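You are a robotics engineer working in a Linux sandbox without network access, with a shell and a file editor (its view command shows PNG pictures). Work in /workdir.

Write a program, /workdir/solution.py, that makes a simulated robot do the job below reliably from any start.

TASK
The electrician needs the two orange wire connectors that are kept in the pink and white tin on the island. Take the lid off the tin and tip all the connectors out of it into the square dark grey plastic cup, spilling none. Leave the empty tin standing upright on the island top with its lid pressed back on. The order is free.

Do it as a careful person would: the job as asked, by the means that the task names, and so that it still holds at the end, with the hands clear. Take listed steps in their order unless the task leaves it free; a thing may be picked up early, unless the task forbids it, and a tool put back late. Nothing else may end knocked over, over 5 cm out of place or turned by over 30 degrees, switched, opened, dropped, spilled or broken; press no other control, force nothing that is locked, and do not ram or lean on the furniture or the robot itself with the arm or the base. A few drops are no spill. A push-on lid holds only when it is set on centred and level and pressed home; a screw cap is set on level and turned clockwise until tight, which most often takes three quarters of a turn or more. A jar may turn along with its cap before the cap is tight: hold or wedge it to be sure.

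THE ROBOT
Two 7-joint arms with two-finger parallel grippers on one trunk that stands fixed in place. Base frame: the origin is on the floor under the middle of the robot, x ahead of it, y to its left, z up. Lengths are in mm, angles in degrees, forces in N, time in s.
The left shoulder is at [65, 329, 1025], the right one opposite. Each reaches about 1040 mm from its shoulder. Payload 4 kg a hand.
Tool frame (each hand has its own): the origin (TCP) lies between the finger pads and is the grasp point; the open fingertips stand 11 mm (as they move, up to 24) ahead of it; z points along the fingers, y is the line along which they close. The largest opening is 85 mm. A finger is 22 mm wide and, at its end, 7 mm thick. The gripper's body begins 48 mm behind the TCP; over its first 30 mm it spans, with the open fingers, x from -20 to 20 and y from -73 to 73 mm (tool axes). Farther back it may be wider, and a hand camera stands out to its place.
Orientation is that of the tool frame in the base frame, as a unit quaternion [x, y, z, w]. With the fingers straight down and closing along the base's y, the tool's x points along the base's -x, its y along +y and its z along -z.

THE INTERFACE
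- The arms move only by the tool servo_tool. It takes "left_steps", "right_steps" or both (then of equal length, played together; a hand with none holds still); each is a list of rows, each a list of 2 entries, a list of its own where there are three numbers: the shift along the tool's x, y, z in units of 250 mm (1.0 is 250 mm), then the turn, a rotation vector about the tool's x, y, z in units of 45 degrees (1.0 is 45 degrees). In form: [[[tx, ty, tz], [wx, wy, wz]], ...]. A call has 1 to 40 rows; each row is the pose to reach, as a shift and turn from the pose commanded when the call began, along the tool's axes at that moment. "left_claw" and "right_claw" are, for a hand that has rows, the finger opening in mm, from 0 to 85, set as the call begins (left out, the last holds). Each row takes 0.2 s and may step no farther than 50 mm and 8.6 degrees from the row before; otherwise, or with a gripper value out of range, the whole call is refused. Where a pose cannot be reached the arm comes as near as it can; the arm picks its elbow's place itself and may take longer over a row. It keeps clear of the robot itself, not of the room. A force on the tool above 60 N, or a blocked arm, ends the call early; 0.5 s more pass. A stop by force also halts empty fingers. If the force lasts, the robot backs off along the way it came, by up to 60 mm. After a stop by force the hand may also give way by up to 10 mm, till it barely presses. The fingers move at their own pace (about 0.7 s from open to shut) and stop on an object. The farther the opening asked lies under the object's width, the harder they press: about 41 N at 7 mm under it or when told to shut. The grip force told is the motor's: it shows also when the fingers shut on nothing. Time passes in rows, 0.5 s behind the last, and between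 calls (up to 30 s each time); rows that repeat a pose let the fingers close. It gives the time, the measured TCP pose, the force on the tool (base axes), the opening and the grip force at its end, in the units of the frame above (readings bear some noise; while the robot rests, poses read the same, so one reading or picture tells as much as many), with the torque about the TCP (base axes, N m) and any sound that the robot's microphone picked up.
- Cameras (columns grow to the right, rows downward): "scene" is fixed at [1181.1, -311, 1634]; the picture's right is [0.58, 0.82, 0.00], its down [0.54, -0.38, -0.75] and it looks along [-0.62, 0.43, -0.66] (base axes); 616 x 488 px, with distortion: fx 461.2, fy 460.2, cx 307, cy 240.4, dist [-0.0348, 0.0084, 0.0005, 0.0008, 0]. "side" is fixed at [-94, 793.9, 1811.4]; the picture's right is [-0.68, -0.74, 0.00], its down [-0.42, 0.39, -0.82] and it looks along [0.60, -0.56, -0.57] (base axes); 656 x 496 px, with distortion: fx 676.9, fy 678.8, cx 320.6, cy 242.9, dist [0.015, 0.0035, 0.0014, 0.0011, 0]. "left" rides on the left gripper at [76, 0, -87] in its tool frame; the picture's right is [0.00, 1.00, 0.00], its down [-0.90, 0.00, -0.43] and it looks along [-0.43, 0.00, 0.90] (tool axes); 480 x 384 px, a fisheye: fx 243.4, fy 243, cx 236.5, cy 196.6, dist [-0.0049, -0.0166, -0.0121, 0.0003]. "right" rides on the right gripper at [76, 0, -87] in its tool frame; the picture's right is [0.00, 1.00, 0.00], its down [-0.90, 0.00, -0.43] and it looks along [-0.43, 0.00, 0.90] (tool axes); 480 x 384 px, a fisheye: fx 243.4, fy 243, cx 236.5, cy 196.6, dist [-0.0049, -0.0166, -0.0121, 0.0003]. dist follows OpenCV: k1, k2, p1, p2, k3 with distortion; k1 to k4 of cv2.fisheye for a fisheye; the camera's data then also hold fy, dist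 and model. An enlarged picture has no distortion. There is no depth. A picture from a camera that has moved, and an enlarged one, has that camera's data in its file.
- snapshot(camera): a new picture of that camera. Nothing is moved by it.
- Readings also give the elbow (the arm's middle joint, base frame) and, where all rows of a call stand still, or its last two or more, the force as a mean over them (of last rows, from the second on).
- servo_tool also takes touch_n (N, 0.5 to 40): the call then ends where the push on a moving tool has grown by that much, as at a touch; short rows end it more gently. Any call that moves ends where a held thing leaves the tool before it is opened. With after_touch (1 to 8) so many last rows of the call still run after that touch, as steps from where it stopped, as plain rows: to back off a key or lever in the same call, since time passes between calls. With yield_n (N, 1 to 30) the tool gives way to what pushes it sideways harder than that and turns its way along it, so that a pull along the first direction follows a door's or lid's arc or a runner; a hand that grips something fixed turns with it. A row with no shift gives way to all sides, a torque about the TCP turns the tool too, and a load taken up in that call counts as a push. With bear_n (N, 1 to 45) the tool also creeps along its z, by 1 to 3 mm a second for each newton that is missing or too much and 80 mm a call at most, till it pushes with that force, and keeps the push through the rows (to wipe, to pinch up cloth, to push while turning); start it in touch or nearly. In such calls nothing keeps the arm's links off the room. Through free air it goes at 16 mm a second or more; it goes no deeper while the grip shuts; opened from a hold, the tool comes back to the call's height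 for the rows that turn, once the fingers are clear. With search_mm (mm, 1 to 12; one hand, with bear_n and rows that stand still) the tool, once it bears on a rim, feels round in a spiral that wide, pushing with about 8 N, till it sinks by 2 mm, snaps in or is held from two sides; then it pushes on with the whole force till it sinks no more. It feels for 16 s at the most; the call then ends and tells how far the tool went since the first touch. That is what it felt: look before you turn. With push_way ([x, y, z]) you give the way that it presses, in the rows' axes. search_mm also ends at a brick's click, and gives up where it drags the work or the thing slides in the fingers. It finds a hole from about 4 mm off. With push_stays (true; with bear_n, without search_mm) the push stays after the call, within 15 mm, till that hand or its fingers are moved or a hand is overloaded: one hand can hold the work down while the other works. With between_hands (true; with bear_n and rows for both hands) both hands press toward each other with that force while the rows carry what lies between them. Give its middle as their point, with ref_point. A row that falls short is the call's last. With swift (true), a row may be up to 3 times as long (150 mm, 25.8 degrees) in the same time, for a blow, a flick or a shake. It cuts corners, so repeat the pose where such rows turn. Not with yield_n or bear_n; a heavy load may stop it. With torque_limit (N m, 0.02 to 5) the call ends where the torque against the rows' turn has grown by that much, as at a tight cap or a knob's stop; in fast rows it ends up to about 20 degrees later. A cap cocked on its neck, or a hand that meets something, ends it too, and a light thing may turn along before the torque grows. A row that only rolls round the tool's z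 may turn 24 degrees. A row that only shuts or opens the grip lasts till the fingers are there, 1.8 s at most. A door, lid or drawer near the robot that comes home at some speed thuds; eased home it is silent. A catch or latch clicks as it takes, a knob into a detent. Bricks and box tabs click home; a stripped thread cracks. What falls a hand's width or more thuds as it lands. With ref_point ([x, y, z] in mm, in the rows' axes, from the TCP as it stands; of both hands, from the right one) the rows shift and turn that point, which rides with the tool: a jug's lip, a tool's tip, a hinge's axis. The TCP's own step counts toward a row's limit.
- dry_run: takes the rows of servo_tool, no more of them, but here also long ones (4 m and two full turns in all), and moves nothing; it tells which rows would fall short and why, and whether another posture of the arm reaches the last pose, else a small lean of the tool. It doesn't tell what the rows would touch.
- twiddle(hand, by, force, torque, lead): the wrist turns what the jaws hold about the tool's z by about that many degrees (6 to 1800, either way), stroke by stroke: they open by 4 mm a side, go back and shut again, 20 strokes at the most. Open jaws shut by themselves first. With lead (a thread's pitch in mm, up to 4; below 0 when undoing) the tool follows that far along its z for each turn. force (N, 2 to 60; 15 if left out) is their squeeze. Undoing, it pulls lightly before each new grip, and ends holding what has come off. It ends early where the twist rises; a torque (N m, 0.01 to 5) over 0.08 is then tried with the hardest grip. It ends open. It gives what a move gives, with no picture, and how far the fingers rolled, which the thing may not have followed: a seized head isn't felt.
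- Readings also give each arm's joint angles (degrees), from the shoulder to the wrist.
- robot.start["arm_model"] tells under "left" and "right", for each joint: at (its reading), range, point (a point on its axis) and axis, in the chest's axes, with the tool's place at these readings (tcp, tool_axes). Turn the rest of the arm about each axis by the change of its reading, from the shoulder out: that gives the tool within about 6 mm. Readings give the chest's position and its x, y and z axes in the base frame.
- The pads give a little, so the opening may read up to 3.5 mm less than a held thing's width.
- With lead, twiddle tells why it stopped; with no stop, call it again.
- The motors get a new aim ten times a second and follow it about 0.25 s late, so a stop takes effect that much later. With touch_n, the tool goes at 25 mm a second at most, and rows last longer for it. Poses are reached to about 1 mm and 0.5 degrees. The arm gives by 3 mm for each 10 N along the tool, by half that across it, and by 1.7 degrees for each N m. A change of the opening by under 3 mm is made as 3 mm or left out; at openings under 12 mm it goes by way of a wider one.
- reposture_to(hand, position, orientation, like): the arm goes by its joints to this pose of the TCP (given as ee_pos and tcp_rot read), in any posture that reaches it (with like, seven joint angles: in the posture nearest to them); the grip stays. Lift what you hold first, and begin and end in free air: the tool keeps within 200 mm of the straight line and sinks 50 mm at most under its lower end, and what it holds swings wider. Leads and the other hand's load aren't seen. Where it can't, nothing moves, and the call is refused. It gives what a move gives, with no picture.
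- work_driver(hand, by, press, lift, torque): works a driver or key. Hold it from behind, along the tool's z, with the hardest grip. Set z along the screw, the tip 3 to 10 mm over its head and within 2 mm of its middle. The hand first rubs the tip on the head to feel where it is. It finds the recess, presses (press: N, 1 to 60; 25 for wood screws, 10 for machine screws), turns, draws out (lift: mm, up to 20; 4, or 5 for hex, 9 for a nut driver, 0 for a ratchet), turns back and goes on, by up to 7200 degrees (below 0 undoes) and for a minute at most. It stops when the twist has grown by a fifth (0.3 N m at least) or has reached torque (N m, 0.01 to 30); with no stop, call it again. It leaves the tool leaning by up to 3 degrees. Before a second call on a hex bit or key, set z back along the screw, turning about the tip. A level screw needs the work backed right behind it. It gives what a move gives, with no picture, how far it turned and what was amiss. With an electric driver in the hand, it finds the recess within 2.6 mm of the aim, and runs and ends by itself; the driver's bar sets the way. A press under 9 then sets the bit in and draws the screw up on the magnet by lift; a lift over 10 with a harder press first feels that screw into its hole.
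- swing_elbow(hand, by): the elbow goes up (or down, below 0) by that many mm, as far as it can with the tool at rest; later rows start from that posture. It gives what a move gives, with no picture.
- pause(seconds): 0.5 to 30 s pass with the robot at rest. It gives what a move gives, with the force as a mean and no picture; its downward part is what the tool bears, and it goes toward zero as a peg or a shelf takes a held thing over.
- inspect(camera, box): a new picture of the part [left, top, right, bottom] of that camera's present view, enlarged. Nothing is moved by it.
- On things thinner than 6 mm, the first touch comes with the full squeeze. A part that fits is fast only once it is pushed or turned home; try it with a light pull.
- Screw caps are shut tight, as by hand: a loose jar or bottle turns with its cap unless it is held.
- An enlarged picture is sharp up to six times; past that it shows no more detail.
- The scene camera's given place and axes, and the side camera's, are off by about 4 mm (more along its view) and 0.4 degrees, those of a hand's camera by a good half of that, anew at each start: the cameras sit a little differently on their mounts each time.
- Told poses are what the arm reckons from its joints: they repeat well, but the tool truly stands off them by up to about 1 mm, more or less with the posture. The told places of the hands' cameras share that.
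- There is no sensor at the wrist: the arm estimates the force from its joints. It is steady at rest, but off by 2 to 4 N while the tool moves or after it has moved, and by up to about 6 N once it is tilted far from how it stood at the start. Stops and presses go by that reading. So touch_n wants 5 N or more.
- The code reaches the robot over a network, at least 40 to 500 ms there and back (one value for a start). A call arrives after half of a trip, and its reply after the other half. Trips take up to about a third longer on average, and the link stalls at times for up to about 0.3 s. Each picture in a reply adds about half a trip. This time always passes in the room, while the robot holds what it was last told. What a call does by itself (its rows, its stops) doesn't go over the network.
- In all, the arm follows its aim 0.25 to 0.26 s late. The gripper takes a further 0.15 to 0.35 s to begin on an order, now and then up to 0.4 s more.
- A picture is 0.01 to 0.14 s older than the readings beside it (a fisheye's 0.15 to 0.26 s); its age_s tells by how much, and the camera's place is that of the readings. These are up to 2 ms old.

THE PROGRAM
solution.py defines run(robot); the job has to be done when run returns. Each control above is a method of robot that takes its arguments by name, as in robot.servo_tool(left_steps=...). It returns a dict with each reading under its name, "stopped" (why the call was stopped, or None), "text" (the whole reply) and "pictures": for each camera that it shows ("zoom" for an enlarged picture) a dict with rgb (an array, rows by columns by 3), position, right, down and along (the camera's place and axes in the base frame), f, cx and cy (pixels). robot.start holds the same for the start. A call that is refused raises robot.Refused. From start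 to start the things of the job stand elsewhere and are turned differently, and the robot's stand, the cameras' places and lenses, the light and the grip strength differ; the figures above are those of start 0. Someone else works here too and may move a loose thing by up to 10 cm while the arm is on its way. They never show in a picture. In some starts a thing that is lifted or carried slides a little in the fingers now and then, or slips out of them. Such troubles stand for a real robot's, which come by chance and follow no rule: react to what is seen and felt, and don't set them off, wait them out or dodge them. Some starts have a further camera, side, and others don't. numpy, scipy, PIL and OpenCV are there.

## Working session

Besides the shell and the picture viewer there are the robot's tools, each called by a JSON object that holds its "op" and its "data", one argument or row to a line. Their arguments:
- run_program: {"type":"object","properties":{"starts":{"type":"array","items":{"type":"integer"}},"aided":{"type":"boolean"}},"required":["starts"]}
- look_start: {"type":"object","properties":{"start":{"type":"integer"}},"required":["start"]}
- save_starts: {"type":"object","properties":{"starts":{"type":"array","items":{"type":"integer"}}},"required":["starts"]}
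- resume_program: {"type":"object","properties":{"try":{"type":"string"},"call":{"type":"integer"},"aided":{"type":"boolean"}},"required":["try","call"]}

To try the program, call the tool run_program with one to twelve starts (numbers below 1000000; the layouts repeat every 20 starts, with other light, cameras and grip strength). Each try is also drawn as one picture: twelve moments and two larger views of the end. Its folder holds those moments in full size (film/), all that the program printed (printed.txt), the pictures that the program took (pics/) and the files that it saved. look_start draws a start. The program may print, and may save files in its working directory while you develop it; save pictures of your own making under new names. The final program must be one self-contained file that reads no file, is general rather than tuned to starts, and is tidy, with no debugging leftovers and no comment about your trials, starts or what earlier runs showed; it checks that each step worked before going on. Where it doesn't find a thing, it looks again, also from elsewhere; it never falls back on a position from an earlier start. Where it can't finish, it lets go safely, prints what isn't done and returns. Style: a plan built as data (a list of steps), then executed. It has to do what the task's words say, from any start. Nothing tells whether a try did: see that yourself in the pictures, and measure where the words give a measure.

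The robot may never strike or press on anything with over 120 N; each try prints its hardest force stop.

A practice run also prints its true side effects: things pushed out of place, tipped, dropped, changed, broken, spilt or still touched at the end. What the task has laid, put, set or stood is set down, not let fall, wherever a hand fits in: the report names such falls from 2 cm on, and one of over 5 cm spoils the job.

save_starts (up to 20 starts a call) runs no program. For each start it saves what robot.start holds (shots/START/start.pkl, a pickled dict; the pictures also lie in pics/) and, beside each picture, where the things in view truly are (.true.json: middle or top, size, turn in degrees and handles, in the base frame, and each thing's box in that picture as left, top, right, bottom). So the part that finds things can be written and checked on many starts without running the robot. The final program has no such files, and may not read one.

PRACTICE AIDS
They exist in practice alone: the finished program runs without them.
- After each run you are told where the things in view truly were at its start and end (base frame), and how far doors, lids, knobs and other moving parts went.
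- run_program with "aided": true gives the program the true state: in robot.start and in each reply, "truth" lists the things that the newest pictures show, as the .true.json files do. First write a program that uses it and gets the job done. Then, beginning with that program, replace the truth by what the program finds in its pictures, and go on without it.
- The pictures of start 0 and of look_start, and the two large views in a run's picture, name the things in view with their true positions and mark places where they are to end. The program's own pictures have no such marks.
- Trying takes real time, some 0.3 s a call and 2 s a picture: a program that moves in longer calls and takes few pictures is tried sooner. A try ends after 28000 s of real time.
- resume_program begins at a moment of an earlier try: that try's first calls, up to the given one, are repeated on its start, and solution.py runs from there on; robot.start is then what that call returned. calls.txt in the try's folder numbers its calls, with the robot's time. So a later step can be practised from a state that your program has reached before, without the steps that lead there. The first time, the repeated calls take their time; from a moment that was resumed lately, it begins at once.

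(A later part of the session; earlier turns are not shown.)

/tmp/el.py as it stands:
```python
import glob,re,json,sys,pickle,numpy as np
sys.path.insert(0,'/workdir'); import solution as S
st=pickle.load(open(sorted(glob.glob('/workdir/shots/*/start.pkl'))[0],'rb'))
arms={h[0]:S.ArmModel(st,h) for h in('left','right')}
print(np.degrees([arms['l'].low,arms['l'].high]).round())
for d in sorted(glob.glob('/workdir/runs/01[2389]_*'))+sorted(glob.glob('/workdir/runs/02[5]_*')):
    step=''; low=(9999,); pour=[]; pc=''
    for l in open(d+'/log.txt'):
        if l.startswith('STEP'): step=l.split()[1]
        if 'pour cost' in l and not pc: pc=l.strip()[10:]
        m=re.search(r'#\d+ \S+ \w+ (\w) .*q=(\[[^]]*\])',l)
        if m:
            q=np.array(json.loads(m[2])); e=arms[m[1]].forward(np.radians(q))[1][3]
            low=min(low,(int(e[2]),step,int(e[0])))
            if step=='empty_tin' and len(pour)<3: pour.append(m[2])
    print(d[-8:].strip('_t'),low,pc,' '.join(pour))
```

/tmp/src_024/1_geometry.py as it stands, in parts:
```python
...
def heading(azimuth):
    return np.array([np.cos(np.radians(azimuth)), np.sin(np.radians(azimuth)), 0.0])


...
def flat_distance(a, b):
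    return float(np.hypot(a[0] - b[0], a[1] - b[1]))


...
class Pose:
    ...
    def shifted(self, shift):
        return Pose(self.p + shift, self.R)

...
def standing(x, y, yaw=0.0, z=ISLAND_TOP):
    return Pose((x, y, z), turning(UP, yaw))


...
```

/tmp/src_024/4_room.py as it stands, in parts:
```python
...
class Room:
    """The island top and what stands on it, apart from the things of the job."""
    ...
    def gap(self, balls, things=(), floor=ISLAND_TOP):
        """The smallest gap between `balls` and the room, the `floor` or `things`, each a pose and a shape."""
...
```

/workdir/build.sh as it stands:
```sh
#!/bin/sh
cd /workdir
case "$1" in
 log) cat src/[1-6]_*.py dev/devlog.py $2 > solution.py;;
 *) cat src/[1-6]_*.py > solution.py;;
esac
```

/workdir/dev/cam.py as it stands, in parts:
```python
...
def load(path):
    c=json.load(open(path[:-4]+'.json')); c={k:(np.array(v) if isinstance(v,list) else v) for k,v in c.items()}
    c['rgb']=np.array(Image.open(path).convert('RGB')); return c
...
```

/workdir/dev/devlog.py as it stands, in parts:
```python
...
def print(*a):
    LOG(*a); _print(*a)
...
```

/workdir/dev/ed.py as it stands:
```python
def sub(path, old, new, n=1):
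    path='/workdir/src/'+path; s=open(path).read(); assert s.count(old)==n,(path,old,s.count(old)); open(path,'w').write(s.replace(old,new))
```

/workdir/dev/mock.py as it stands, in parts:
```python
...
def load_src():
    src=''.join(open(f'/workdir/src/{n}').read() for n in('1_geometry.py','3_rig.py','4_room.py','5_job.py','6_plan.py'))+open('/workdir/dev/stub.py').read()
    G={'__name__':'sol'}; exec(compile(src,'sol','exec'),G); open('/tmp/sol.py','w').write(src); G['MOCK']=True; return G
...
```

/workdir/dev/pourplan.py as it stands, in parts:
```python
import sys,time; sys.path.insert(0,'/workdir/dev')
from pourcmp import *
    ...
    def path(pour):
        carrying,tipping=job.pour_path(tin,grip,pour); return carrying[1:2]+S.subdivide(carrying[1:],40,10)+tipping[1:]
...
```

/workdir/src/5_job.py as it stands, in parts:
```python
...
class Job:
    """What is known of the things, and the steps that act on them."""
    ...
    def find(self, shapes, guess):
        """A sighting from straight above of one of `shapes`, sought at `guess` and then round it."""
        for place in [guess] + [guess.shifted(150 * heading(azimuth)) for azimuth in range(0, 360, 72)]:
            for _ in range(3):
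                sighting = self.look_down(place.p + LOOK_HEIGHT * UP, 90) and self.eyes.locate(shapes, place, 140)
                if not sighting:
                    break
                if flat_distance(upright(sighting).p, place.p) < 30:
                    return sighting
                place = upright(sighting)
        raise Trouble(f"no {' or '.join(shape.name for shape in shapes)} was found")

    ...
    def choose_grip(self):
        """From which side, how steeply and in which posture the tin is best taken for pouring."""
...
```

{"op": "run_program", "data": {
  "starts": [220,223,225,226,227,230,231,232,236,237,239,228],
  "aided": true
}}

```text
start 220: the program ran to its end; ended at 313 s after 145 calls; force stops 0; side effects: none; picture: runs/029_start220/film.png
truly, at the start (base frame, mm): tea tin middle [581.0, 210.0, 946.0], turned 90.0 degrees; parts cup middle [719.0, 301.0, 932.0], turned 9.0 degrees; island top top [1000.0, 0.0, 890.0], turned 90.0 degrees; lid middle [581.0, 210.0, 997.0], turned 90.0 degrees; fitting list middle [575.0, -95.0, 893.0], its own corners [[662.0, 58.0, 893.0], [448.0, 28.0, 893.0], [487.0, -248.0, 893.0], [701.0, -218.0, 893.0]], 100% lying open; clipboard middle [577.0, -113.0, 896.0], turned -172.0 degrees; first clipboard clip middle [597.0, -254.0, 908.0], turned to -0.0 degrees (shut 0.0, open 30.0)
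truly, at the end (base frame, mm): tea tin middle [582.0, 209.0, 946.0], turned 91.0 degrees; parts cup middle [719.0, 301.0, 932.0], turned 9.0 degrees; wire connector middle [712.0, 271.0, 900.0], turned -90.0 degrees; wire connector middle [715.0, 299.0, 900.0], turned -150.0 degrees; island top top [1000.0, 0.0, 890.0], turned 90.0 degrees; lid middle [582.0, 209.0, 997.0], turned 91.0 degrees; glue bottle middle [688.0, 428.0, 982.0], turned 55.0 degrees; first clipboard clip middle [597.0, -254.0, 908.0], turned to -0.0 degrees (shut 0.0, open 30.0); clipboard middle [577.0, -113.0, 896.0], turned -172.0 degrees; fitting list middle [575.0, -95.0, 893.0], its own corners [[662.0, 58.0, 893.0], [448.0, 28.0, 893.0], [487.0, -248.0, 893.0], [701.0, -218.0, 893.0]], 100% lying open; tape measure middle [793.0, 439.0, 929.0], turned 80.0 degrees; island pan unit upper drawer middle [648.0, 273.0, 775.0], slid to 0.0 (shut 0.0, open 454.0)
truly, parts that move: first clipboard clip turns from 0 (shut) to 30 (open) degrees: -0 at the start, -0 to -0 on the way, -0 at the end; red tape measure hook slides from 0 (shut) to 75 (open) mm: -0 at the start, -0 to -0 on the way, -0 at the end; island pan unit upper drawer slides from 0 (shut) to 454 (open) mm: 0 at the start, 0 to 0 on the way, 0 at the end; yellow tape measure hook slides from 0 (shut) to 75 (open) mm: -0 at the start, -0 to -0 on the way, -0 at the end; island pan unit centre drawer slides from 0 (shut) to 454 (open) mm: 0 at the start, 0 to 0 on the way, 0 at the end; island linen unit upper drawer slides from 0 (shut) to 454 (open) mm: 0 at the start, 0 to 0 on the way, 0 at the end
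Done: the connectors are in the cup and the empty tin stands shut.

start 223: the program ran to its end; ended at 397 s after 224 calls; force stops 0; side effects: none; picture: runs/029_start223/film.png
truly, at the start (base frame, mm): tea tin middle [630.0, 282.0, 946.0], turned 90.0 degrees; parts cup middle [905.0, 295.0, 932.0], turned 12.0 degrees; island top top [1000.0, -50.0, 890.0], turned 90.0 degrees; fitting list middle [575.0, -145.0, 893.0], its own corners [[662.0, 8.0, 893.0], [448.0, -22.0, 893.0], [487.0, -298.0, 893.0], [701.0, -268.0, 893.0]], 100% lying open; clipboard middle [577.0, -163.0, 896.0], turned -172.0 degrees; lid middle [630.0, 282.0, 997.0], turned 90.0 degrees
truly, at the end (base frame, mm): tea tin middle [622.0, 283.0, 946.0], turned 94.0 degrees; parts cup middle [905.0, 295.0, 932.0], turned 12.0 degrees; island top top [1000.0, -50.0, 890.0], turned 90.0 degrees; lid middle [621.0, 283.0, 998.0], turned 93.0 degrees; glue bottle middle [688.0, 377.0, 982.0], turned 55.0 degrees; first clipboard clip middle [597.0, -304.0, 908.0], turned to -0.0 degrees (shut 0.0, open 30.0); tape measure middle [793.0, 389.0, 929.0], turned 80.0 degrees; clipboard middle [577.0, -163.0, 896.0], turned -172.0 degrees; fitting list middle [575.0, -145.0, 893.0], its own corners [[662.0, 8.0, 893.0], [448.0, -22.0, 893.0], [487.0, -298.0, 893.0], [701.0, -268.0, 893.0]], 100% lying open; red tape measure hook middle [797.0, 410.0, 901.0], slid to -0.0 (shut 0.0, open 75.0); island pan unit upper drawer middle [648.0, 222.0, 775.0], slid to 0.0 (shut 0.0, open 454.0)
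truly, parts that move: first clipboard clip turns from 0 (shut) to 30 (open) degrees: -0 at the start, -0 to -0 on the way, -0 at the end; red tape measure hook slides from 0 (shut) to 75 (open) mm: -0 at the start, -0 to -0 on the way, -0 at the end; island pan unit upper drawer slides from 0 (shut) to 454 (open) mm: 0 at the start, 0 to 0 on the way, 0 at the end; island pan unit centre drawer slides from 0 (shut) to 454 (open) mm: 0 at the start, 0 to 0 on the way, 0 at the end; island linen unit upper drawer slides from 0 (shut) to 454 (open) mm: 0 at the start, 0 to 0 on the way, 0 at the end
Could not tip the connectors into the cup: stopped in row 9 (left hand): the held thing left the tool; the commanded pose is now the measured one
Could not tip the connectors into the cup: stopped in row 9 (left hand): the held thing left the tool; the commanded pose is now the measured one
Could not tip the connectors into the cup: the tin has slid too far down in the fingers
Done: the connectors are in the cup and the empty tin stands shut.

start 225: the program ran to its end; ended at 259 s after 141 calls; force stops 0; side effects: none; picture: runs/029_start225/film.png
truly, at the start (base frame, mm): tea tin middle [630.0, 302.0, 946.0], turned 90.0 degrees; parts cup middle [780.0, 180.0, 932.0], turned -141.0 degrees; island top top [1000.0, 0.0, 890.0], turned 90.0 degrees; fitting list middle [575.0, -95.0, 893.0], its own corners [[662.0, 58.0, 893.0], [448.0, 28.0, 893.0], [487.0, -248.0, 893.0], [701.0, -218.0, 893.0]], 100% lying open; lid middle [630.0, 302.0, 997.0], turned 90.0 degrees; clipboard middle [577.0, -113.0, 896.0], turned -172.0 degrees
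truly, at the end (base frame, mm): tea tin middle [633.0, 300.0, 946.0], turned 90.0 degrees; parts cup middle [780.0, 180.0, 932.0], turned -141.0 degrees; island top top [1000.0, 0.0, 890.0], turned 90.0 degrees; lid middle [633.0, 300.0, 997.0], turned 90.0 degrees; glue bottle middle [688.0, 427.0, 982.0], turned 55.0 degrees; first clipboard clip middle [597.0, -254.0, 908.0], turned to -0.0 degrees (shut 0.0, open 30.0); tape measure middle [793.0, 439.0, 929.0], turned 80.0 degrees; clipboard middle [577.0, -113.0, 896.0], turned -172.0 degrees; red tape measure hook middle [797.0, 460.0, 901.0], slid to -0.0 (shut 0.0, open 75.0); fitting list middle [575.0, -95.0, 893.0], its own corners [[662.0, 58.0, 893.0], [448.0, 28.0, 893.0], [487.0, -248.0, 893.0], [701.0, -218.0, 893.0]], 100% lying open; island pan unit upper drawer middle [648.0, 272.0, 775.0], slid to 0.0 (shut 0.0, open 454.0)
truly, parts that move: first clipboard clip turns from 0 (shut) to 30 (open) degrees: -0 at the start, -0 to -0 on the way, -0 at the end; red tape measure hook slides from 0 (shut) to 75 (open) mm: -0 at the start, -0 to -0 on the way, -0 at the end; island pan unit upper drawer slides from 0 (shut) to 454 (open) mm: 0 at the start, 0 to 0 on the way, 0 at the end; island pan unit centre drawer slides from 0 (shut) to 454 (open) mm: 0 at the start, 0 to 0 on the way, 0 at the end; island linen unit upper drawer slides from 0 (shut) to 454 (open) mm: 0 at the start, 0 to 0 on the way, 0 at the end; yellow tape measure hook slides from 0 (shut) to 75 (open) mm: -0 at the start, -0 to -0 on the way, -0 at the end
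Done: the connectors are in the cup and the empty tin stands shut.

start 226: the program ran to its end; ended at 266 s after 137 calls; force stops 0; side effects: none; picture: runs/029_start226/film.png
truly, at the start (base frame, mm): tea tin middle [630.0, 277.0, 946.0], turned 90.0 degrees; parts cup middle [881.0, 105.0, 932.0], turned 22.0 degrees; island top top [1000.0, -50.0, 890.0], turned 90.0 degrees; lid middle [630.0, 277.0, 997.0], turned 90.0 degrees; fitting list middle [575.0, -145.0, 893.0], its own corners [[662.0, 8.0, 893.0], [448.0, -22.0, 893.0], [487.0, -298.0, 893.0], [701.0, -268.0, 893.0]], 100% lying open; clipboard middle [577.0, -163.0, 896.0], turned -172.0 degrees
truly, at the end (base frame, mm): tea tin middle [633.0, 276.0, 946.0], turned 90.0 degrees; parts cup middle [881.0, 105.0, 932.0], turned 22.0 degrees; wire connector middle [873.0, 65.0, 900.0], turned 90.0 degrees; island top top [1000.0, -50.0, 890.0], turned 90.0 degrees; lid middle [633.0, 276.0, 997.0], turned 90.0 degrees; glue bottle middle [688.0, 377.0, 982.0], turned 55.0 degrees; first clipboard clip middle [597.0, -304.0, 908.0], turned to -0.0 degrees (shut 0.0, open 30.0); tape measure middle [793.0, 389.0, 929.0], turned 80.0 degrees; clipboard middle [577.0, -163.0, 896.0], turned -172.0 degrees; fitting list middle [575.0, -145.0, 893.0], its own corners [[662.0, 8.0, 893.0], [448.0, -22.0, 893.0], [487.0, -298.0, 893.0], [701.0, -268.0, 893.0]], 100% lying open; red tape measure hook middle [797.0, 410.0, 901.0], slid to -0.0 (shut 0.0, open 75.0); island pan unit upper drawer middle [648.0, 222.0, 775.0], slid to 0.0 (shut 0.0, open 454.0)
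truly, parts that move: first clipboard clip turns from 0 (shut) to 30 (open) degrees: -0 at the start, -0 to -0 on the way, -0 at the end; red tape measure hook slides from 0 (shut) to 75 (open) mm: -0 at the start, -0 to -0 on the way, -0 at the end; island pan unit upper drawer slides from 0 (shut) to 454 (open) mm: 0 at the start, 0 to 0 on the way, 0 at the end; island pan unit centre drawer slides from 0 (shut) to 454 (open) mm: 0 at the start, 0 to 0 on the way, 0 at the end; island linen unit upper drawer slides from 0 (shut) to 454 (open) mm: 0 at the start, 0 to 0 on the way, 0 at the end; yellow tape measure hook slides from 0 (shut) to 75 (open) mm: -0 at the start, -0 to -0 on the way, -0 at the end
Done: the connectors are in the cup and the empty tin stands shut.

start 227: the program ran to its end; ended at 268 s after 156 calls; force stops 0; side effects: none; picture: runs/029_start227/film.png
truly, at the start (base frame, mm): tea tin middle [573.0, -277.0, 946.0], turned 45.0 degrees; parts cup middle [723.0, -514.0, 932.0], turned -8.0 degrees; island top top [742.0, -743.0, 890.0], turned 45.0 degrees; lid middle [573.0, -277.0, 997.0], turned 45.0 degrees; fitting list middle [375.0, -509.0, 893.0], its own corners [[545.0, -463.0, 893.0], [372.0, -333.0, 893.0], [204.0, -555.0, 893.0], [377.0, -685.0, 893.0]], 100% lying open; clipboard middle [364.0, -523.0, 896.0], turned 143.0 degrees; first clipboard clip middle [278.0, -637.0, 908.0], turned to -0.0 degrees (shut 0.0, open 30.0)
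truly, at the end (base frame, mm): tea tin middle [581.0, -277.0, 946.0], turned 44.0 degrees; parts cup middle [723.0, -514.0, 932.0], turned -8.0 degrees; wire connector middle [696.0, -523.0, 900.0], turned -19.0 degrees; wire connector middle [718.0, -517.0, 906.0], turned 116.0 degrees; island top top [742.0, -743.0, 890.0], turned 45.0 degrees; lid middle [581.0, -277.0, 997.0], turned 45.0 degrees; glue bottle middle [824.0, -220.0, 982.0], turned 10.0 degrees; fitting list middle [375.0, -509.0, 893.0], its own corners [[545.0, -463.0, 893.0], [372.0, -333.0, 893.0], [204.0, -555.0, 893.0], [377.0, -685.0, 893.0]], 100% lying open; clipboard middle [364.0, -523.0, 896.0], turned 143.0 degrees; island pan unit upper drawer middle [686.0, -301.0, 775.0], slid to 0.0 (shut 0.0, open 454.0); tape measure middle [907.0, -286.0, 929.0], turned 35.0 degrees
truly, parts that move: first clipboard clip turns from 0 (shut) to 30 (open) degrees: -0 at the start, -0 to -0 on the way, -0 at the end; red tape measure hook slides from 0 (shut) to 75 (open) mm: -0 at the start, -0 to -0 on the way, -0 at the end; island pan unit upper drawer slides from 0 (shut) to 454 (open) mm: 0 at the start, 0 to 0 on the way, 0 at the end; island pan unit centre drawer slides from 0 (shut) to 454 (open) mm: 0 at the start, 0 to 0 on the way, 0 at the end; yellow tape measure hook slides from 0 (shut) to 75 (open) mm: -0 at the start, -0 to -0 on the way, -0 at the end
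Done: the connectors are in the cup and the empty tin stands shut.

start 230: the program ran to its end; ended at 246 s after 133 calls; force stops 0; side effects: none; picture: runs/029_start230/film.png
truly, at the start (base frame, mm): tea tin middle [565.0, 160.0, 946.0], turned 90.0 degrees; parts cup middle [722.0, 237.0, 932.0], turned 46.0 degrees; island top top [1000.0, -50.0, 890.0], turned 90.0 degrees; lid middle [565.0, 160.0, 997.0], turned 90.0 degrees; fitting list middle [575.0, -145.0, 893.0], its own corners [[662.0, 8.0, 893.0], [448.0, -22.0, 893.0], [487.0, -298.0, 893.0], [701.0, -268.0, 893.0]], 100% lying open; clipboard middle [577.0, -163.0, 896.0], turned -172.0 degrees
truly, at the end (base frame, mm): tea tin middle [567.0, 157.0, 946.0], turned 91.0 degrees; parts cup middle [722.0, 237.0, 932.0], turned 46.0 degrees; wire connector middle [715.0, 240.0, 900.0], turned -118.0 degrees; wire connector middle [750.0, 246.0, 900.0], turned -147.0 degrees; island top top [1000.0, -50.0, 890.0], turned 90.0 degrees; lid middle [567.0, 157.0, 997.0], turned 91.0 degrees; glue bottle middle [688.0, 377.0, 982.0], turned 55.0 degrees; first clipboard clip middle [597.0, -304.0, 908.0], turned to -0.0 degrees (shut 0.0, open 30.0); clipboard middle [577.0, -163.0, 896.0], turned -172.0 degrees; fitting list middle [575.0, -145.0, 893.0], its own corners [[662.0, 8.0, 893.0], [448.0, -22.0, 893.0], [487.0, -298.0, 893.0], [701.0, -268.0, 893.0]], 100% lying open; tape measure middle [793.0, 389.0, 929.0], turned 80.0 degrees; island pan unit upper drawer middle [648.0, 222.0, 775.0], slid to 0.0 (shut 0.0, open 454.0)
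truly, parts that move: first clipboard clip turns from 0 (shut) to 30 (open) degrees: -0 at the start, -0 to -0 on the way, -0 at the end; island pan unit upper drawer slides from 0 (shut) to 454 (open) mm: 0 at the start, 0 to 0 on the way, 0 at the end; island pan unit centre drawer slides from 0 (shut) to 454 (open) mm: 0 at the start, 0 to 0 on the way, 0 at the end; red tape measure hook slides from 0 (shut) to 75 (open) mm: -0 at the start, -0 to -0 on the way, -0 at the end
Done: the connectors are in the cup and the empty tin stands shut.

start 231: the program ran to its end; ended at 232 s after 138 calls; force stops 0; side effects: none; picture: runs/029_start231/film.png
truly, at the start (base frame, mm): tea tin middle [630.0, 111.0, 946.0], turned 90.0 degrees; parts cup middle [797.0, 223.0, 932.0], turned 75.0 degrees; island top top [1000.0, -50.0, 890.0], turned 90.0 degrees; lid middle [630.0, 111.0, 997.0], turned 90.0 degrees; fitting list middle [575.0, -145.0, 893.0], its own corners [[662.0, 8.0, 893.0], [448.0, -22.0, 893.0], [487.0, -298.0, 893.0], [701.0, -268.0, 893.0]], 100% lying open; clipboard middle [577.0, -163.0, 896.0], turned -172.0 degrees
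truly, at the end (base frame, mm): tea tin middle [633.0, 110.0, 946.0], turned 90.0 degrees; parts cup middle [797.0, 223.0, 932.0], turned 75.0 degrees; wire connector middle [813.0, 228.0, 900.0], turned -7.0 degrees; wire connector middle [808.0, 194.0, 900.0], turned -144.0 degrees; island top top [1000.0, -50.0, 890.0], turned 90.0 degrees; lid middle [633.0, 110.0, 997.0], turned 90.0 degrees; first clipboard clip middle [597.0, -304.0, 908.0], turned to -0.0 degrees (shut 0.0, open 30.0); glue bottle middle [688.0, 378.0, 982.0], turned 55.0 degrees; clipboard middle [577.0, -163.0, 896.0], turned -172.0 degrees; fitting list middle [575.0, -145.0, 893.0], its own corners [[662.0, 8.0, 893.0], [448.0, -22.0, 893.0], [487.0, -298.0, 893.0], [701.0, -268.0, 893.0]], 100% lying open; tape measure middle [793.0, 389.0, 929.0], turned 80.0 degrees; island pan unit upper drawer middle [648.0, 223.0, 775.0], slid to 0.0 (shut 0.0, open 454.0)
truly, parts that move: first clipboard clip turns from 0 (shut) to 30 (open) degrees: -0 at the start, -0 to -0 on the way, -0 at the end; red tape measure hook slides from 0 (shut) to 75 (open) mm: -0 at the start, -0 to -0 on the way, -0 at the end; island pan unit upper drawer slides from 0 (shut) to 454 (open) mm: 0 at the start, 0 to 0 on the way, 0 at the end; yellow tape measure hook slides from 0 (shut) to 75 (open) mm: -0 at the start, -0 to -0 on the way, -0 at the end; island cutlery unit upper drawer slides from 0 (shut) to 454 (open) mm: 0 at the start, 0 to 0 on the way, 0 at the end; island pan unit centre drawer slides from 0 (shut) to 454 (open) mm: 0 at the start, 0 to 0 on the way, 0 at the end
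Done: the connectors are in the cup and the empty tin stands shut.

start 232: the program ran to its end; ended at 248 s after 139 calls; force stops 0; side effects: none; picture: runs/029_start232/film.png
truly, at the start (base frame, mm): tea tin middle [630.0, 109.0, 946.0], turned 90.0 degrees; parts cup middle [884.0, 121.0, 932.0], turned -118.0 degrees; island top top [1000.0, -50.0, 890.0], turned 90.0 degrees; lid middle [630.0, 109.0, 997.0], turned 90.0 degrees; fitting list middle [575.0, -145.0, 893.0], its own corners [[662.0, 8.0, 893.0], [448.0, -22.0, 893.0], [487.0, -298.0, 893.0], [701.0, -268.0, 893.0]], 100% lying open; clipboard middle [577.0, -163.0, 896.0], turned -172.0 degrees
truly, at the end (base frame, mm): tea tin middle [634.0, 107.0, 946.0], turned 90.0 degrees; parts cup middle [884.0, 121.0, 932.0], turned -118.0 degrees; wire connector middle [919.0, 126.0, 900.0], turned 69.0 degrees; island top top [1000.0, -50.0, 890.0], turned 90.0 degrees; lid middle [634.0, 107.0, 997.0], turned 90.0 degrees; first clipboard clip middle [597.0, -304.0, 908.0], turned to -0.0 degrees (shut 0.0, open 30.0); glue bottle middle [688.0, 378.0, 982.0], turned 55.0 degrees; clipboard middle [577.0, -163.0, 896.0], turned -172.0 degrees; fitting list middle [575.0, -145.0, 893.0], its own corners [[662.0, 8.0, 893.0], [448.0, -22.0, 893.0], [487.0, -298.0, 893.0], [701.0, -268.0, 893.0]], 100% lying open; tape measure middle [793.0, 389.0, 929.0], turned 80.0 degrees; island pan unit upper drawer middle [648.0, 223.0, 775.0], slid to 0.0 (shut 0.0, open 454.0)
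truly, parts that move: first clipboard clip turns from 0 (shut) to 30 (open) degrees: -0 at the start, -0 to -0 on the way, -0 at the end; red tape measure hook slides from 0 (shut) to 75 (open) mm: -0 at the start, -0 to -0 on the way, -0 at the end; island pan unit upper drawer slides from 0 (shut) to 454 (open) mm: 0 at the start, 0 to 0 on the way, 0 at the end; yellow tape measure hook slides from 0 (shut) to 75 (open) mm: -0 at the start, -0 to -0 on the way, -0 at the end; island cutlery unit upper drawer slides from 0 (shut) to 454 (open) mm: 0 at the start, 0 to 0 on the way, 0 at the end; island pan unit centre drawer slides from 0 (shut) to 454 (open) mm: 0 at the start, 0 to 0 on the way, 0 at the end
Done: the connectors are in the cup and the empty tin stands shut.

start 236: the program ran to its end; ended at 278 s after 142 calls; force stops 0; side effects: none; picture: runs/029_start236/film.png
truly, at the start (base frame, mm): tea tin middle [630.0, 226.0, 946.0], turned 90.0 degrees; parts cup middle [781.0, 249.0, 932.0], turned -75.0 degrees; island top top [1000.0, -50.0, 890.0], turned 90.0 degrees; fitting list middle [575.0, -145.0, 893.0], its own corners [[662.0, 8.0, 893.0], [448.0, -22.0, 893.0], [487.0, -298.0, 893.0], [701.0, -268.0, 893.0]], 100% lying open; lid middle [630.0, 226.0, 997.0], turned 90.0 degrees; clipboard middle [577.0, -163.0, 896.0], turned -172.0 degrees
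truly, at the end (base frame, mm): tea tin middle [634.0, 225.0, 946.0], turned 91.0 degrees; parts cup middle [781.0, 249.0, 932.0], turned -75.0 degrees; wire connector middle [802.0, 279.0, 900.0], turned 148.0 degrees; island top top [1000.0, -50.0, 890.0], turned 90.0 degrees; lid middle [634.0, 225.0, 997.0], turned 90.0 degrees; glue bottle middle [688.0, 378.0, 982.0], turned 55.0 degrees; first clipboard clip middle [597.0, -304.0, 908.0], turned to -0.0 degrees (shut 0.0, open 30.0); clipboard middle [577.0, -163.0, 896.0], turned -172.0 degrees; tape measure middle [793.0, 389.0, 929.0], turned 80.0 degrees; fitting list middle [575.0, -145.0, 893.0], its own corners [[662.0, 8.0, 893.0], [448.0, -22.0, 893.0], [487.0, -298.0, 893.0], [701.0, -268.0, 893.0]], 100% lying open; red tape measure hook middle [797.0, 410.0, 901.0], slid to -0.0 (shut 0.0, open 75.0); island pan unit upper drawer middle [648.0, 223.0, 775.0], slid to 0.0 (shut 0.0, open 454.0)
truly, parts that move: first clipboard clip turns from 0 (shut) to 30 (open) degrees: -0 at the start, -0 to -0 on the way, -0 at the end; red tape measure hook slides from 0 (shut) to 75 (open) mm: -0 at the start, -0 to -0 on the way, -0 at the end; island pan unit upper drawer slides from 0 (shut) to 454 (open) mm: 0 at the start, 0 to 0 on the way, 0 at the end; island pan unit centre drawer slides from 0 (shut) to 454 (open) mm: 0 at the start, 0 to 0 on the way, 0 at the end; island linen unit upper drawer slides from 0 (shut) to 454 (open) mm: 0 at the start, 0 to 0 on the way, 0 at the end
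Done: the connectors are in the cup and the empty tin stands shut.

start 237: the program ran to its end; ended at 248 s after 145 calls; force stops 0; side effects: none; picture: runs/029_start237/film.png
truly, at the start (base frame, mm): tea tin middle [630.0, 204.0, 946.0], turned 90.0 degrees; parts cup middle [810.0, 163.0, 932.0], turned 32.0 degrees; island top top [1000.0, -100.0, 890.0], turned 90.0 degrees; lid middle [630.0, 204.0, 997.0], turned 90.0 degrees; fitting list middle [575.0, -195.0, 893.0], its own corners [[662.0, -42.0, 893.0], [448.0, -72.0, 893.0], [487.0, -348.0, 893.0], [701.0, -318.0, 893.0]], 100% lying open; clipboard middle [577.0, -213.0, 896.0], turned -172.0 degrees
truly, at the end (base frame, mm): tea tin middle [633.0, 204.0, 946.0], turned 91.0 degrees; parts cup middle [810.0, 164.0, 932.0], turned 32.0 degrees; wire connector middle [850.0, 172.0, 900.0], turned -147.0 degrees; wire connector middle [789.0, 182.0, 900.0], turned -68.0 degrees; island top top [1000.0, -100.0, 890.0], turned 90.0 degrees; lid middle [633.0, 204.0, 997.0], turned 91.0 degrees; glue bottle middle [688.0, 328.0, 982.0], turned 55.0 degrees; tape measure middle [793.0, 339.0, 929.0], turned 80.0 degrees; clipboard middle [577.0, -213.0, 896.0], turned -172.0 degrees; first clipboard clip middle [597.0, -354.0, 908.0], turned to -0.0 degrees (shut 0.0, open 30.0); fitting list middle [575.0, -195.0, 893.0], its own corners [[662.0, -42.0, 893.0], [448.0, -72.0, 893.0], [487.0, -348.0, 893.0], [701.0, -318.0, 893.0]], 100% lying open; red tape measure hook middle [797.0, 360.0, 901.0], slid to -0.0 (shut 0.0, open 75.0); island pan unit upper drawer middle [648.0, 173.0, 775.0], slid to 0.0 (shut 0.0, open 454.0)
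truly, parts that move: first clipboard clip turns from 0 (shut) to 30 (open) degrees: -0 at the start, -0 to -0 on the way, -0 at the end; red tape measure hook slides from 0 (shut) to 75 (open) mm: -0 at the start, -0 to -0 on the way, -0 at the end; island pan unit upper drawer slides from 0 (shut) to 454 (open) mm: 0 at the start, 0 to 0 on the way, 0 at the end; island pan unit centre drawer slides from 0 (shut) to 454 (open) mm: 0 at the start, 0 to 0 on the way, 0 at the end; island linen unit upper drawer slides from 0 (shut) to 454 (open) mm: 0 at the start, 0 to 0 on the way, 0 at the end; yellow tape measure hook slides from 0 (shut) to 75 (open) mm: -0 at the start, -0 to -0 on the way, -0 at the end
Done: the connectors are in the cup and the empty tin stands shut.

start 239: the program ran to its end; ended at 287 s after 139 calls; force stops 0; side effects: none; picture: runs/029_start239/film.png
truly, at the start (base frame, mm): tea tin middle [583.0, 210.0, 946.0], turned 90.0 degrees; parts cup middle [847.0, 286.0, 932.0], turned -151.0 degrees; island top top [1000.0, 0.0, 890.0], turned 90.0 degrees; lid middle [583.0, 210.0, 997.0], turned 90.0 degrees; fitting list middle [575.0, -95.0, 893.0], its own corners [[662.0, 58.0, 893.0], [448.0, 28.0, 893.0], [487.0, -248.0, 893.0], [701.0, -218.0, 893.0]], 100% lying open; clipboard middle [577.0, -113.0, 896.0], turned -172.0 degrees; first clipboard clip middle [597.0, -254.0, 908.0], turned to -0.0 degrees (shut 0.0, open 30.0)
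truly, at the end (base frame, mm): tea tin middle [586.0, 209.0, 946.0], turned 89.0 degrees; parts cup middle [847.0, 287.0, 932.0], turned -151.0 degrees; wire connector middle [869.0, 296.0, 906.0], turned 49.0 degrees; island top top [1000.0, 0.0, 890.0], turned 90.0 degrees; lid middle [586.0, 209.0, 997.0], turned 89.0 degrees; glue bottle middle [688.0, 428.0, 982.0], turned 55.0 degrees; first clipboard clip middle [597.0, -254.0, 908.0], turned to -0.0 degrees (shut 0.0, open 30.0); clipboard middle [577.0, -113.0, 896.0], turned -172.0 degrees; fitting list middle [575.0, -95.0, 893.0], its own corners [[662.0, 58.0, 893.0], [448.0, 28.0, 893.0], [487.0, -248.0, 893.0], [701.0, -218.0, 893.0]], 100% lying open; tape measure middle [793.0, 439.0, 929.0], turned 80.0 degrees; island pan unit upper drawer middle [648.0, 273.0, 775.0], slid to 0.0 (shut 0.0, open 454.0)
truly, parts that move: first clipboard clip turns from 0 (shut) to 30 (open) degrees: -0 at the start, -0 to -0 on the way, -0 at the end; red tape measure hook slides from 0 (shut) to 75 (open) mm: -0 at the start, -0 to -0 on the way, -0 at the end; island pan unit upper drawer slides from 0 (shut) to 454 (open) mm: 0 at the start, 0 to 0 on the way, 0 at the end; yellow tape measure hook slides from 0 (shut) to 75 (open) mm: -0 at the start, -0 to -0 on the way, -0 at the end; island pan unit centre drawer slides from 0 (shut) to 454 (open) mm: 0 at the start, 0 to 0 on the way, 0 at the end; island linen unit upper drawer slides from 0 (shut) to 454 (open) mm: 0 at the start, 0 to 0 on the way, 0 at the end
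Done: the connectors are in the cup and the empty tin stands shut.

start 228: the program ran to its end; ended at 274 s after 170 calls; force stops 0; side effects: none; picture: runs/029_start228/film.png
truly, at the start (base frame, mm): tea tin middle [579.0, 210.0, 946.0], turned 90.0 degrees; parts cup middle [742.0, 154.0, 932.0], turned -112.0 degrees; island top top [1000.0, 0.0, 890.0], turned 90.0 degrees; lid middle [579.0, 210.0, 997.0], turned 90.0 degrees; fitting list middle [575.0, -95.0, 893.0], its own corners [[662.0, 58.0, 893.0], [448.0, 28.0, 893.0], [487.0, -248.0, 893.0], [701.0, -218.0, 893.0]], 100% lying open; clipboard middle [577.0, -113.0, 896.0], turned -172.0 degrees; first clipboard clip middle [597.0, -254.0, 908.0], turned to -0.0 degrees (shut 0.0, open 30.0)
truly, at the end (base frame, mm): tea tin middle [581.0, 209.0, 946.0], turned 90.0 degrees; parts cup middle [742.0, 154.0, 932.0], turned -112.0 degrees; wire connector middle [744.0, 186.0, 900.0], turned 17.0 degrees; wire connector middle [761.0, 172.0, 900.0], turned 0.0 degrees; island top top [1000.0, 0.0, 890.0], turned 90.0 degrees; lid middle [581.0, 209.0, 997.0], turned 90.0 degrees; glue bottle middle [688.0, 427.0, 982.0], turned 55.0 degrees; first clipboard clip middle [597.0, -254.0, 908.0], turned to -0.0 degrees (shut 0.0, open 30.0); clipboard middle [577.0, -113.0, 896.0], turned -172.0 degrees; fitting list middle [575.0, -95.0, 893.0], its own corners [[662.0, 58.0, 893.0], [448.0, 28.0, 893.0], [487.0, -248.0, 893.0], [701.0, -218.0, 893.0]], 100% lying open; tape measure middle [793.0, 439.0, 929.0], turned 80.0 degrees; island pan unit upper drawer middle [648.0, 272.0, 775.0], slid to 0.0 (shut 0.0, open 454.0)
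truly, parts that move: first clipboard clip turns from 0 (shut) to 30 (open) degrees: -0 at the start, -0 to -0 on the way, -0 at the end; island pan unit upper drawer slides from 0 (shut) to 454 (open) mm: 0 at the start, 0 to 0 on the way, 0 at the end; yellow tape measure hook slides from 0 (shut) to 75 (open) mm: -0 at the start, -0 to -0 on the way, -0 at the end; island pan unit centre drawer slides from 0 (shut) to 454 (open) mm: 0 at the start, 0 to 0 on the way, 0 at the end; island linen unit upper drawer slides from 0 (shut) to 454 (open) mm: 0 at the start, 0 to 0 on the way, 0 at the end; red tape measure hook slides from 0 (shut) to 75 (open) mm: -0 at the start, -0 to -0 on the way, -0 at the end
Could not set the lid on the empty tin: stopped in row 9 (left hand): the held thing left the tool; the commanded pose is now the measured one
Done: the connectors are in the cup and the empty tin stands shut.
```

```bash
cd /workdir && python dev/summ.py 029 | cut -c1-260; for d in runs/029_*; do echo -n "${d: -3} "; grep NEAR $d/log.txt | sort | uniq | tr -s ' ' | tr '\n' ';'; echo; done; sed -i "s#01\[2389\]_\*'))+sorted(glob.glob('/workdir/runs/02\[5\]_\*#'+sys.argv[1]+'_*#" /tmp/el.py; python /tmp/el.py 029 | cut -c1-60,120-260
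```

```text
029_start220 | q sh98 cu63 op93 li100 | pad 0.57 | cost ste-1.3 lay3.0 pou7.4/4.7 tak0.4 | rep0 | none0 | or 0.0,0.0446 | slides 
      pull_:pop empty:thud set_lid@1001.9 press:snap
029_start223 | q sh100 cu58 op88 li98 | pad -2.13 | cost ste-0.3 lay5.2 pou13.7/4.9 pou13.6/4.7 pou10.9/15.9 pou11.2/16.0 tak5.8 | rep0 | none0 | or 0.0,0.0723 | slides op[-8,0,-59] op[7,0,-6] li[1,0,-6]
      pull_:pop empty_t@1072.1!: the held thing left the tool; the comman **the held thing left the tool; the commanded pose i empty_t@1074.5!: the held thing left the tool; the comman **the held thing left the tool; the commanded pose i **the tin has slid too
029_start225 | q sh100 cu80 op87 li100 | pad 0.78 | cost ste22.4 lay5.3 pou1.0/0.5 tak3.8 | rep0 | none0 | or 0.0,0.0577 | slides op[-1,0,-6]
      pull_:pop empty:thud,thud set_lid@1000.3 press:snap
029_start226 | q sh97 cu70 op93 li98 | pad 0.04 | cost ste-0.2 lay5.0 pou8.9/5.6 tak4.9 | rep1 | none0 | or 0.0,0.0394 | slides 
      pull_:pop empty:thud set_lid@1002.2 press:snap
029_start227 | q sh88 cu75 op97 li100 | pad -2.6 | cost ste-1.1 lay2.1 pou0.8/0.5 tak0.8 | rep0 | none0 | or 0.0,0.0407 | slides op[0,0,-7] li[-1,0,-7]
      pull_:pop empty:thud set_lid@1021.5 set_lid@1009.3 press:snap
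029_start228 | q sh98 cu73 op77 li98 | pad -2.53 | cost ste-1.1 lay2.9 pou0.8/0.7 tak0.4 tak1.8 | rep0 | none0 | or 0.0,0.0733 | slides li[0,0,-5] op[3,0,-12] li[1,-1,-6] li[0,0,6]
      pull_:pop take_:thud take_li@1049.5!: the held thing left the tool; the comman **the held thing left the tool; the commanded pose i set_lid@1001.8 press:snap
029_start230 | q sh98 cu78 op92 li98 | pad 3.49 | cost ste-1.3 lay2.2 pou6.4/3.4 tak0.4 | rep0 | none0 | or 0.0,0.0656 | slides op[5,0,-2]
      pull_:pop set_lid@999.9 press:snap
029_start231 | q sh97 cu77 op97 li98 | pad 1.86 | cost ste0.8 lay1.6 pou7.7/2.5 tak0.2 | rep0 | none0 | or 0.0,0.04 | slides 
      pull_:pop empty:thud,thud set_lid@1002.0 press:snap
029_start232 | q sh98 cu72 op82 li98 | pad -0.92 | cost ste0.8 lay1.6 pou2.9/2.5 tak0.2 | rep0 | none0 | or 0.0,0.0526 | slides op[0,0,-7]
      pull_:pop empty:thud set_lid@1007.8 press:snap
029_start236 | q sh98 cu72 op97 li100 | pad 1.83 | cost ste-1.4 lay5.6 pou5.1/3.9 tak2.5 | rep0 | none0 | or 0.0,0.048 | slides 
      pull_:pop set_lid@1002.3 press:snap
029_start237 | q sh98 cu78 op87 li100 | pad 2.52 | cost ste-1.3 lay5.8 pou3.3/3.7 tak5.5 | rep0 | none0 | or 0.0,0.0508 | slides op[2,0,-6] op[5,0,-3]
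      pull_:pop set_lid@1001.6 press:snap
029_start239 | q sh98 cu70 op90 li100 | pad -1.93 | cost ste-0.9 lay4.0 pou5.3/3.0 tak0.9 | rep2 | none0 | or 0.0,0.0335 | slides op[1,0,5]
      pull_:pop empty:thud set_lid@1003.5 press:snap
220  NEAR parts cup 22 in empty_tin;
223  NEAR glue bottle 19 in empty_tin; NEAR glue bottle 20 in empty_tin; NEAR glue bottle 20 in pull_lid; NEAR parts cup 22 in empty_tin;
225  NEAR parts cup 10 in release_tin; NEAR parts cup 12 in release_tin; NEAR parts cup 22 in empty_tin; NEAR parts cup 9 in steady_tin;
226  NEAR parts cup 22 in empty_tin;
227  NEAR parts cup 22 in empty_tin;
228  NEAR glue bottle 20 in grip_lid; NEAR glue bottle 20 in take_lid; NEAR glue bottle 21 in grip_lid; NEAR parts cup 22 in empty_tin;
230  NEAR parts cup 22 in empty_tin;
231  NEAR clipboard 10 in steady_tin; NEAR clipboard 12 in release_tin; NEAR parts cup 22 in empty_tin;
232  NEAR clipboard 10 in steady_tin; NEAR clipboard 13 in release_tin; NEAR parts cup 22 in empty_tin;
236  NEAR parts cup 22 in empty_tin;
237  NEAR parts cup 22 in empty_tin;
239  NEAR parts cup 22 in empty_tin;
[[-175. -126. -175.    2. -175. -117. -175.]
 [ 175.  126.  175.  145.  175.  117.  175.]]
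start220 (1253, 'release_tin', 382) 7.4/4.7 face 1 dip 32 azide=1, height=1110.0) [29,-2,3,113,59,27,-71] [19,27,10,77,2,39,-91] [-4,37,-11,124,-2,-72,-146]
start223 (1195, 'release_tin', 395) 13.7/4.9 face -0 dip 33 side=-1, height=1110.0) [38,9,34,121,-1,-6,-6] [20,8,14,121,-21,-6,16] [-4,0,-15,110,43,18,-50]
start225 (1118, 'empty_tin', 352) 1.0/0.5 face -0 dip 32 az de=-1, height=1020.0) [26,7,23,122,-2,-6,-2] [-12,41,-50,65,27,48,-75] [-43,78,-80,101,27,-23,-102]
start226 (1077, 'empty_tin', 278) 8.9/5.6 face 0 dip 33 az 1-1, height=1020.0) [47,9,42,121,-16,-4,8] [20,57,33,22,-16,68,64] [60,82,87,78,-10,-9,81]
start227 (1285, 'release_tin', 309) 0.8/0.5 face -44 dip 24  side=1, height=1020.0) [30,24,-12,109,78,74,-129] [-33,27,-28,82,46,46,17] [-7,38,-12,109,132,67,2]
start228 (1253, 'release_tin', 379) 0.8/0.7 face -90 dip 25  side=1, height=1020.0) [-16,39,3,78,-61,94,122] [34,28,32,79,-47,50,-19] [10,38,17,108,-132,67,-6]
start230 (1271, 'release_tin', 375) 6.4/3.4 face 1 dip 33 azde=1, height=1110.0) [40,-1,4,112,62,36,-80] [25,28,11,76,2,39,-91] [1,37,-11,123,-2,-72,-145]
start231 (1223, 'stand_tin', 109) 7.7/2.5 face 0 dip 32 az -=1, height=1110.0) [55,10,23,100,55,31,-74] [23,39,14,56,-5,47,-86] [-7,44,-24,108,-1,-61,-136]
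start232 (1240, 'release_tin', 406) 2.9/2.5 face -0 dip 24 aside=-1, height=1020.0) [45,19,10,116,113,33,-136] [5,52,-35,37,52,63,30] [22,52,-7,74,125,48,19]
start236 (1215, 'release_tin', 399) 5.1/3.9 face -0 dip 25 aide=1, height=1020.0) [45,13,29,127,-32,-24,17] [38,36,42,70,-31,43,-61] [-24,47,-49,109,-11,-54,-113]
start237 (1221, 'release_tin', 399) 3.3/3.7 face 1 dip 25 azide=1, height=1020.0) [57,15,40,126,-34,-23,14] [38,41,36,58,-26,46,-66] [-16,51,-49,101,-11,-50,-111]
start239 (1059, 'take_tin', 351) 5.3/3.0 face -90 dip 25 az de=1, height=1020.0) [-18,40,0,77,120,-93,-58] [12,43,0,49,8,48,-85] [0,42,-7,96,-4,-43,-145]
```

```bash
cd /workdir && cat > /tmp/e3.py <<'EOF'
import sys; sys.path.insert(0,'/workdir/dev')
from ed import sub
sub('5_job.py','''        for place in [guess] + [guess.shifted(150 * heading(azimuth)) for azimuth in range(0, 360, 72)]:
            for _ in range(3):
''','''        rings = [(distance, azimuth) for distance, step in ((0, 360), (150, 72), (310, 40))
                 for azimuth in range(0, 360, step)]
        for place in [guess.shifted(distance * heading(azimuth)) for distance, azimuth in rings]:
            for _ in range(3):
''')
EOF
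python /tmp/e3.py && ./build.sh && ls dev && cat > dev/pourrand.py <<'EOF'
import sys,time,glob,pickle,re,json,numpy as np; sys.path.insert(0,'/workdir'); import solution as S
rng=np.random.default_rng(int(sys.argv[1])); out=[]
runs=sorted(glob.glob('/workdir/runs/029_*'))
for k in range(60):
    d=runs[rng.integers(len(runs))]; n=int(d[-3:]); st=pickle.load(open(f'/workdir/shots/{n%20}/start.pkl','rb'))
    class R: start=st
    job=S.Job(R); pts,bare,tp,cp=pickle.load(open(d+'/room.pkl','rb')); job.room=S.Room(tp,pts)
    yaw=45 if n%20==7 else 0
    while True:
        job.tin=S.standing(*(tp[:2]+rng.uniform(-70,70,2)),yaw+(rng.uniform(-45,45) if k%2 else 0)); job.cup=S.standing(*(cp[:2]+rng.uniform(-80,80,2)),rng.uniform(0,90))
        if S.flat_distance(job.tin.p,job.cup.p)>145 and job.room.gap(np.array([[*job.tin.p[:2],930,0]]),floor=0)>65 and job.room.gap(np.array([[*job.cup.p[:2],930,0]]),floor=0)>70: break
    job.worker=min(job.rig.arms,key=lambda h:S.flat_distance(job.rig.arms[h].shoulder,job.tin.p))
    C=[]; ch=S.cheapest; S.cheapest=lambda o,l:(C.append(o[0][0]),ch(o,l))[1]
    t0=time.time()
    try: job.choose_grip()
    except S.Trouble: pass
    S.cheapest=ch; out.append((C[0],time.time()-t0))
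    if C[0]>25: print(n,job.tin.p[:2].round(),round(job.tin.yaw),job.cup.p[:2].round(),round(C[0]),f'{out[-1][1]:.0f}s',flush=True)
print(np.percentile([min(o[0],999) for o in out],[50,75,90]).round(1),max(o[1] for o in out))
EOF
(python dev/pourrand.py 1 > /tmp/a1 & python dev/pourrand.py 2 > /tmp/a2; wait; cat /tmp/a1 /tmp/a2)
```

```text
ba.py
base.py
bias.py
cam.py
devlog.py
drop.py
drop2.py
ed.py
holds.py
kin.py
lean.py
lean2.py
lg.sh
lib.py
liddrop.py
m1.png
m2.png
mock.py
mom.py
montage.py
pourcmp.py
pourplan.py
qs.sh
recs.py
room.py
seat.py
seat2.py
setlog.py
show.py
showrec.py
stub.py
summ.py
survey_probe.py
t1.py
t10.py
t11.py
t12.py
t13.py
t14.py
t15.py
t16.py
t17.py
t18.py
t19.py
t2.py
t20.py
t21.py
t22.py
t23.py
t24.py
t25.py
t3.py
t4.py
t5.py
t6.py
t7.py
t8.py
t9.py
vis.py
[1.3 4.9 7.7] 2.4757821559906006Traceback (most recent call last):
  File "/workdir/dev/pourrand.py", line 18, in <module>
    if C[0]>25: print(n,job.tin.p[:2].round(),round(job.tin.yaw),job.cup.p[:2].round(),round(C[0]),f'{out[-1][1]:.0f}s',flush=True)
                                                                                       ~~~~~^^^^^^
OverflowError: cannot convert float infinity to integer
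```

```bash
cd /workdir && sed -i 's/round(C\[0\]),f/np.round(C[0]),f/' dev/pourrand.py && (python dev/pourrand.py 3 > /tmp/a1 & python dev/pourrand.py 2 > /tmp/a2; wait; cat /tmp/a1; echo; cat /tmp/a2); head -c 1500 dev/mock.py
```

```text
223 [585. 235.] 0 [947. 377.] inf 3s
232 [584. 134.] 0 [922.  66.] inf 3s
223 [700. 254.] 0 [945. 324.] 39.0 1s
[1.6 3.7 9. ] 3.1490564346313477

223 [683. 239.] 23 [952. 355.] inf 2s
[1.3 4.6 6.8] 2.803744077682495
"""Kinematic mock of the robot, for reach and clearance checks."""
import pickle,glob,json,sys,time,numpy as np
from scipy.spatial.transform import Rotation
def load_src():
    src=''.join(open(f'/workdir/src/{n}').read() for n in('1_geometry.py','3_rig.py','4_room.py','5_job.py','6_plan.py'))+open('/workdir/dev/stub.py').read()
    G={'__name__':'sol'}; exec(compile(src,'sol','exec'),G); open('/tmp/sol.py','w').write(src); G['MOCK']=True; return G
G=load_src(); Pose,standing,UP=G['Pose'],G['standing'],G['UP']
S=G['Shape']
class Robot:
    class Refused(Exception): pass
    def __init__(s,k,rng=None):
        s.start=pickle.load(open(f'/workdir/shots/{k}/start.pkl','rb'))
        T={}
        for f in glob.glob(f'/workdir/shots/{k}/pics/*.true.json'):
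            d=json.load(open(f))
            for x in (d if isinstance(d,list) else d.get('things',[])): T[x['name']]=x
        s.T=T; P=lambda n:standing(*T[n]['centre'][:2],T[n]['yaw'])
        s.tin,s.cup=P('tea tin'),P('parts cup')
        I=standing(*T['island top']['top'][:2],T['island top']['yaw']-90)
        s.glue=I@standing(-312,427,0,0); s.tape=I@standing(-207,439,0,0); s.glue.p[2]=s.tape.p[2]=890
        if rng is not None:
            while 1:
                d=rng.uniform(50,100)*G['heading'](rng.uniform(0,360)); t,c=s.tin,s.cup
                if rng.random()<.6: t=t.shifted(d).spun(rng.uniform(-20,20))
                else: c=c.shifted(d)
                fd=G['flat_distance']
                if fd(t.p,c.p)>135 an
```

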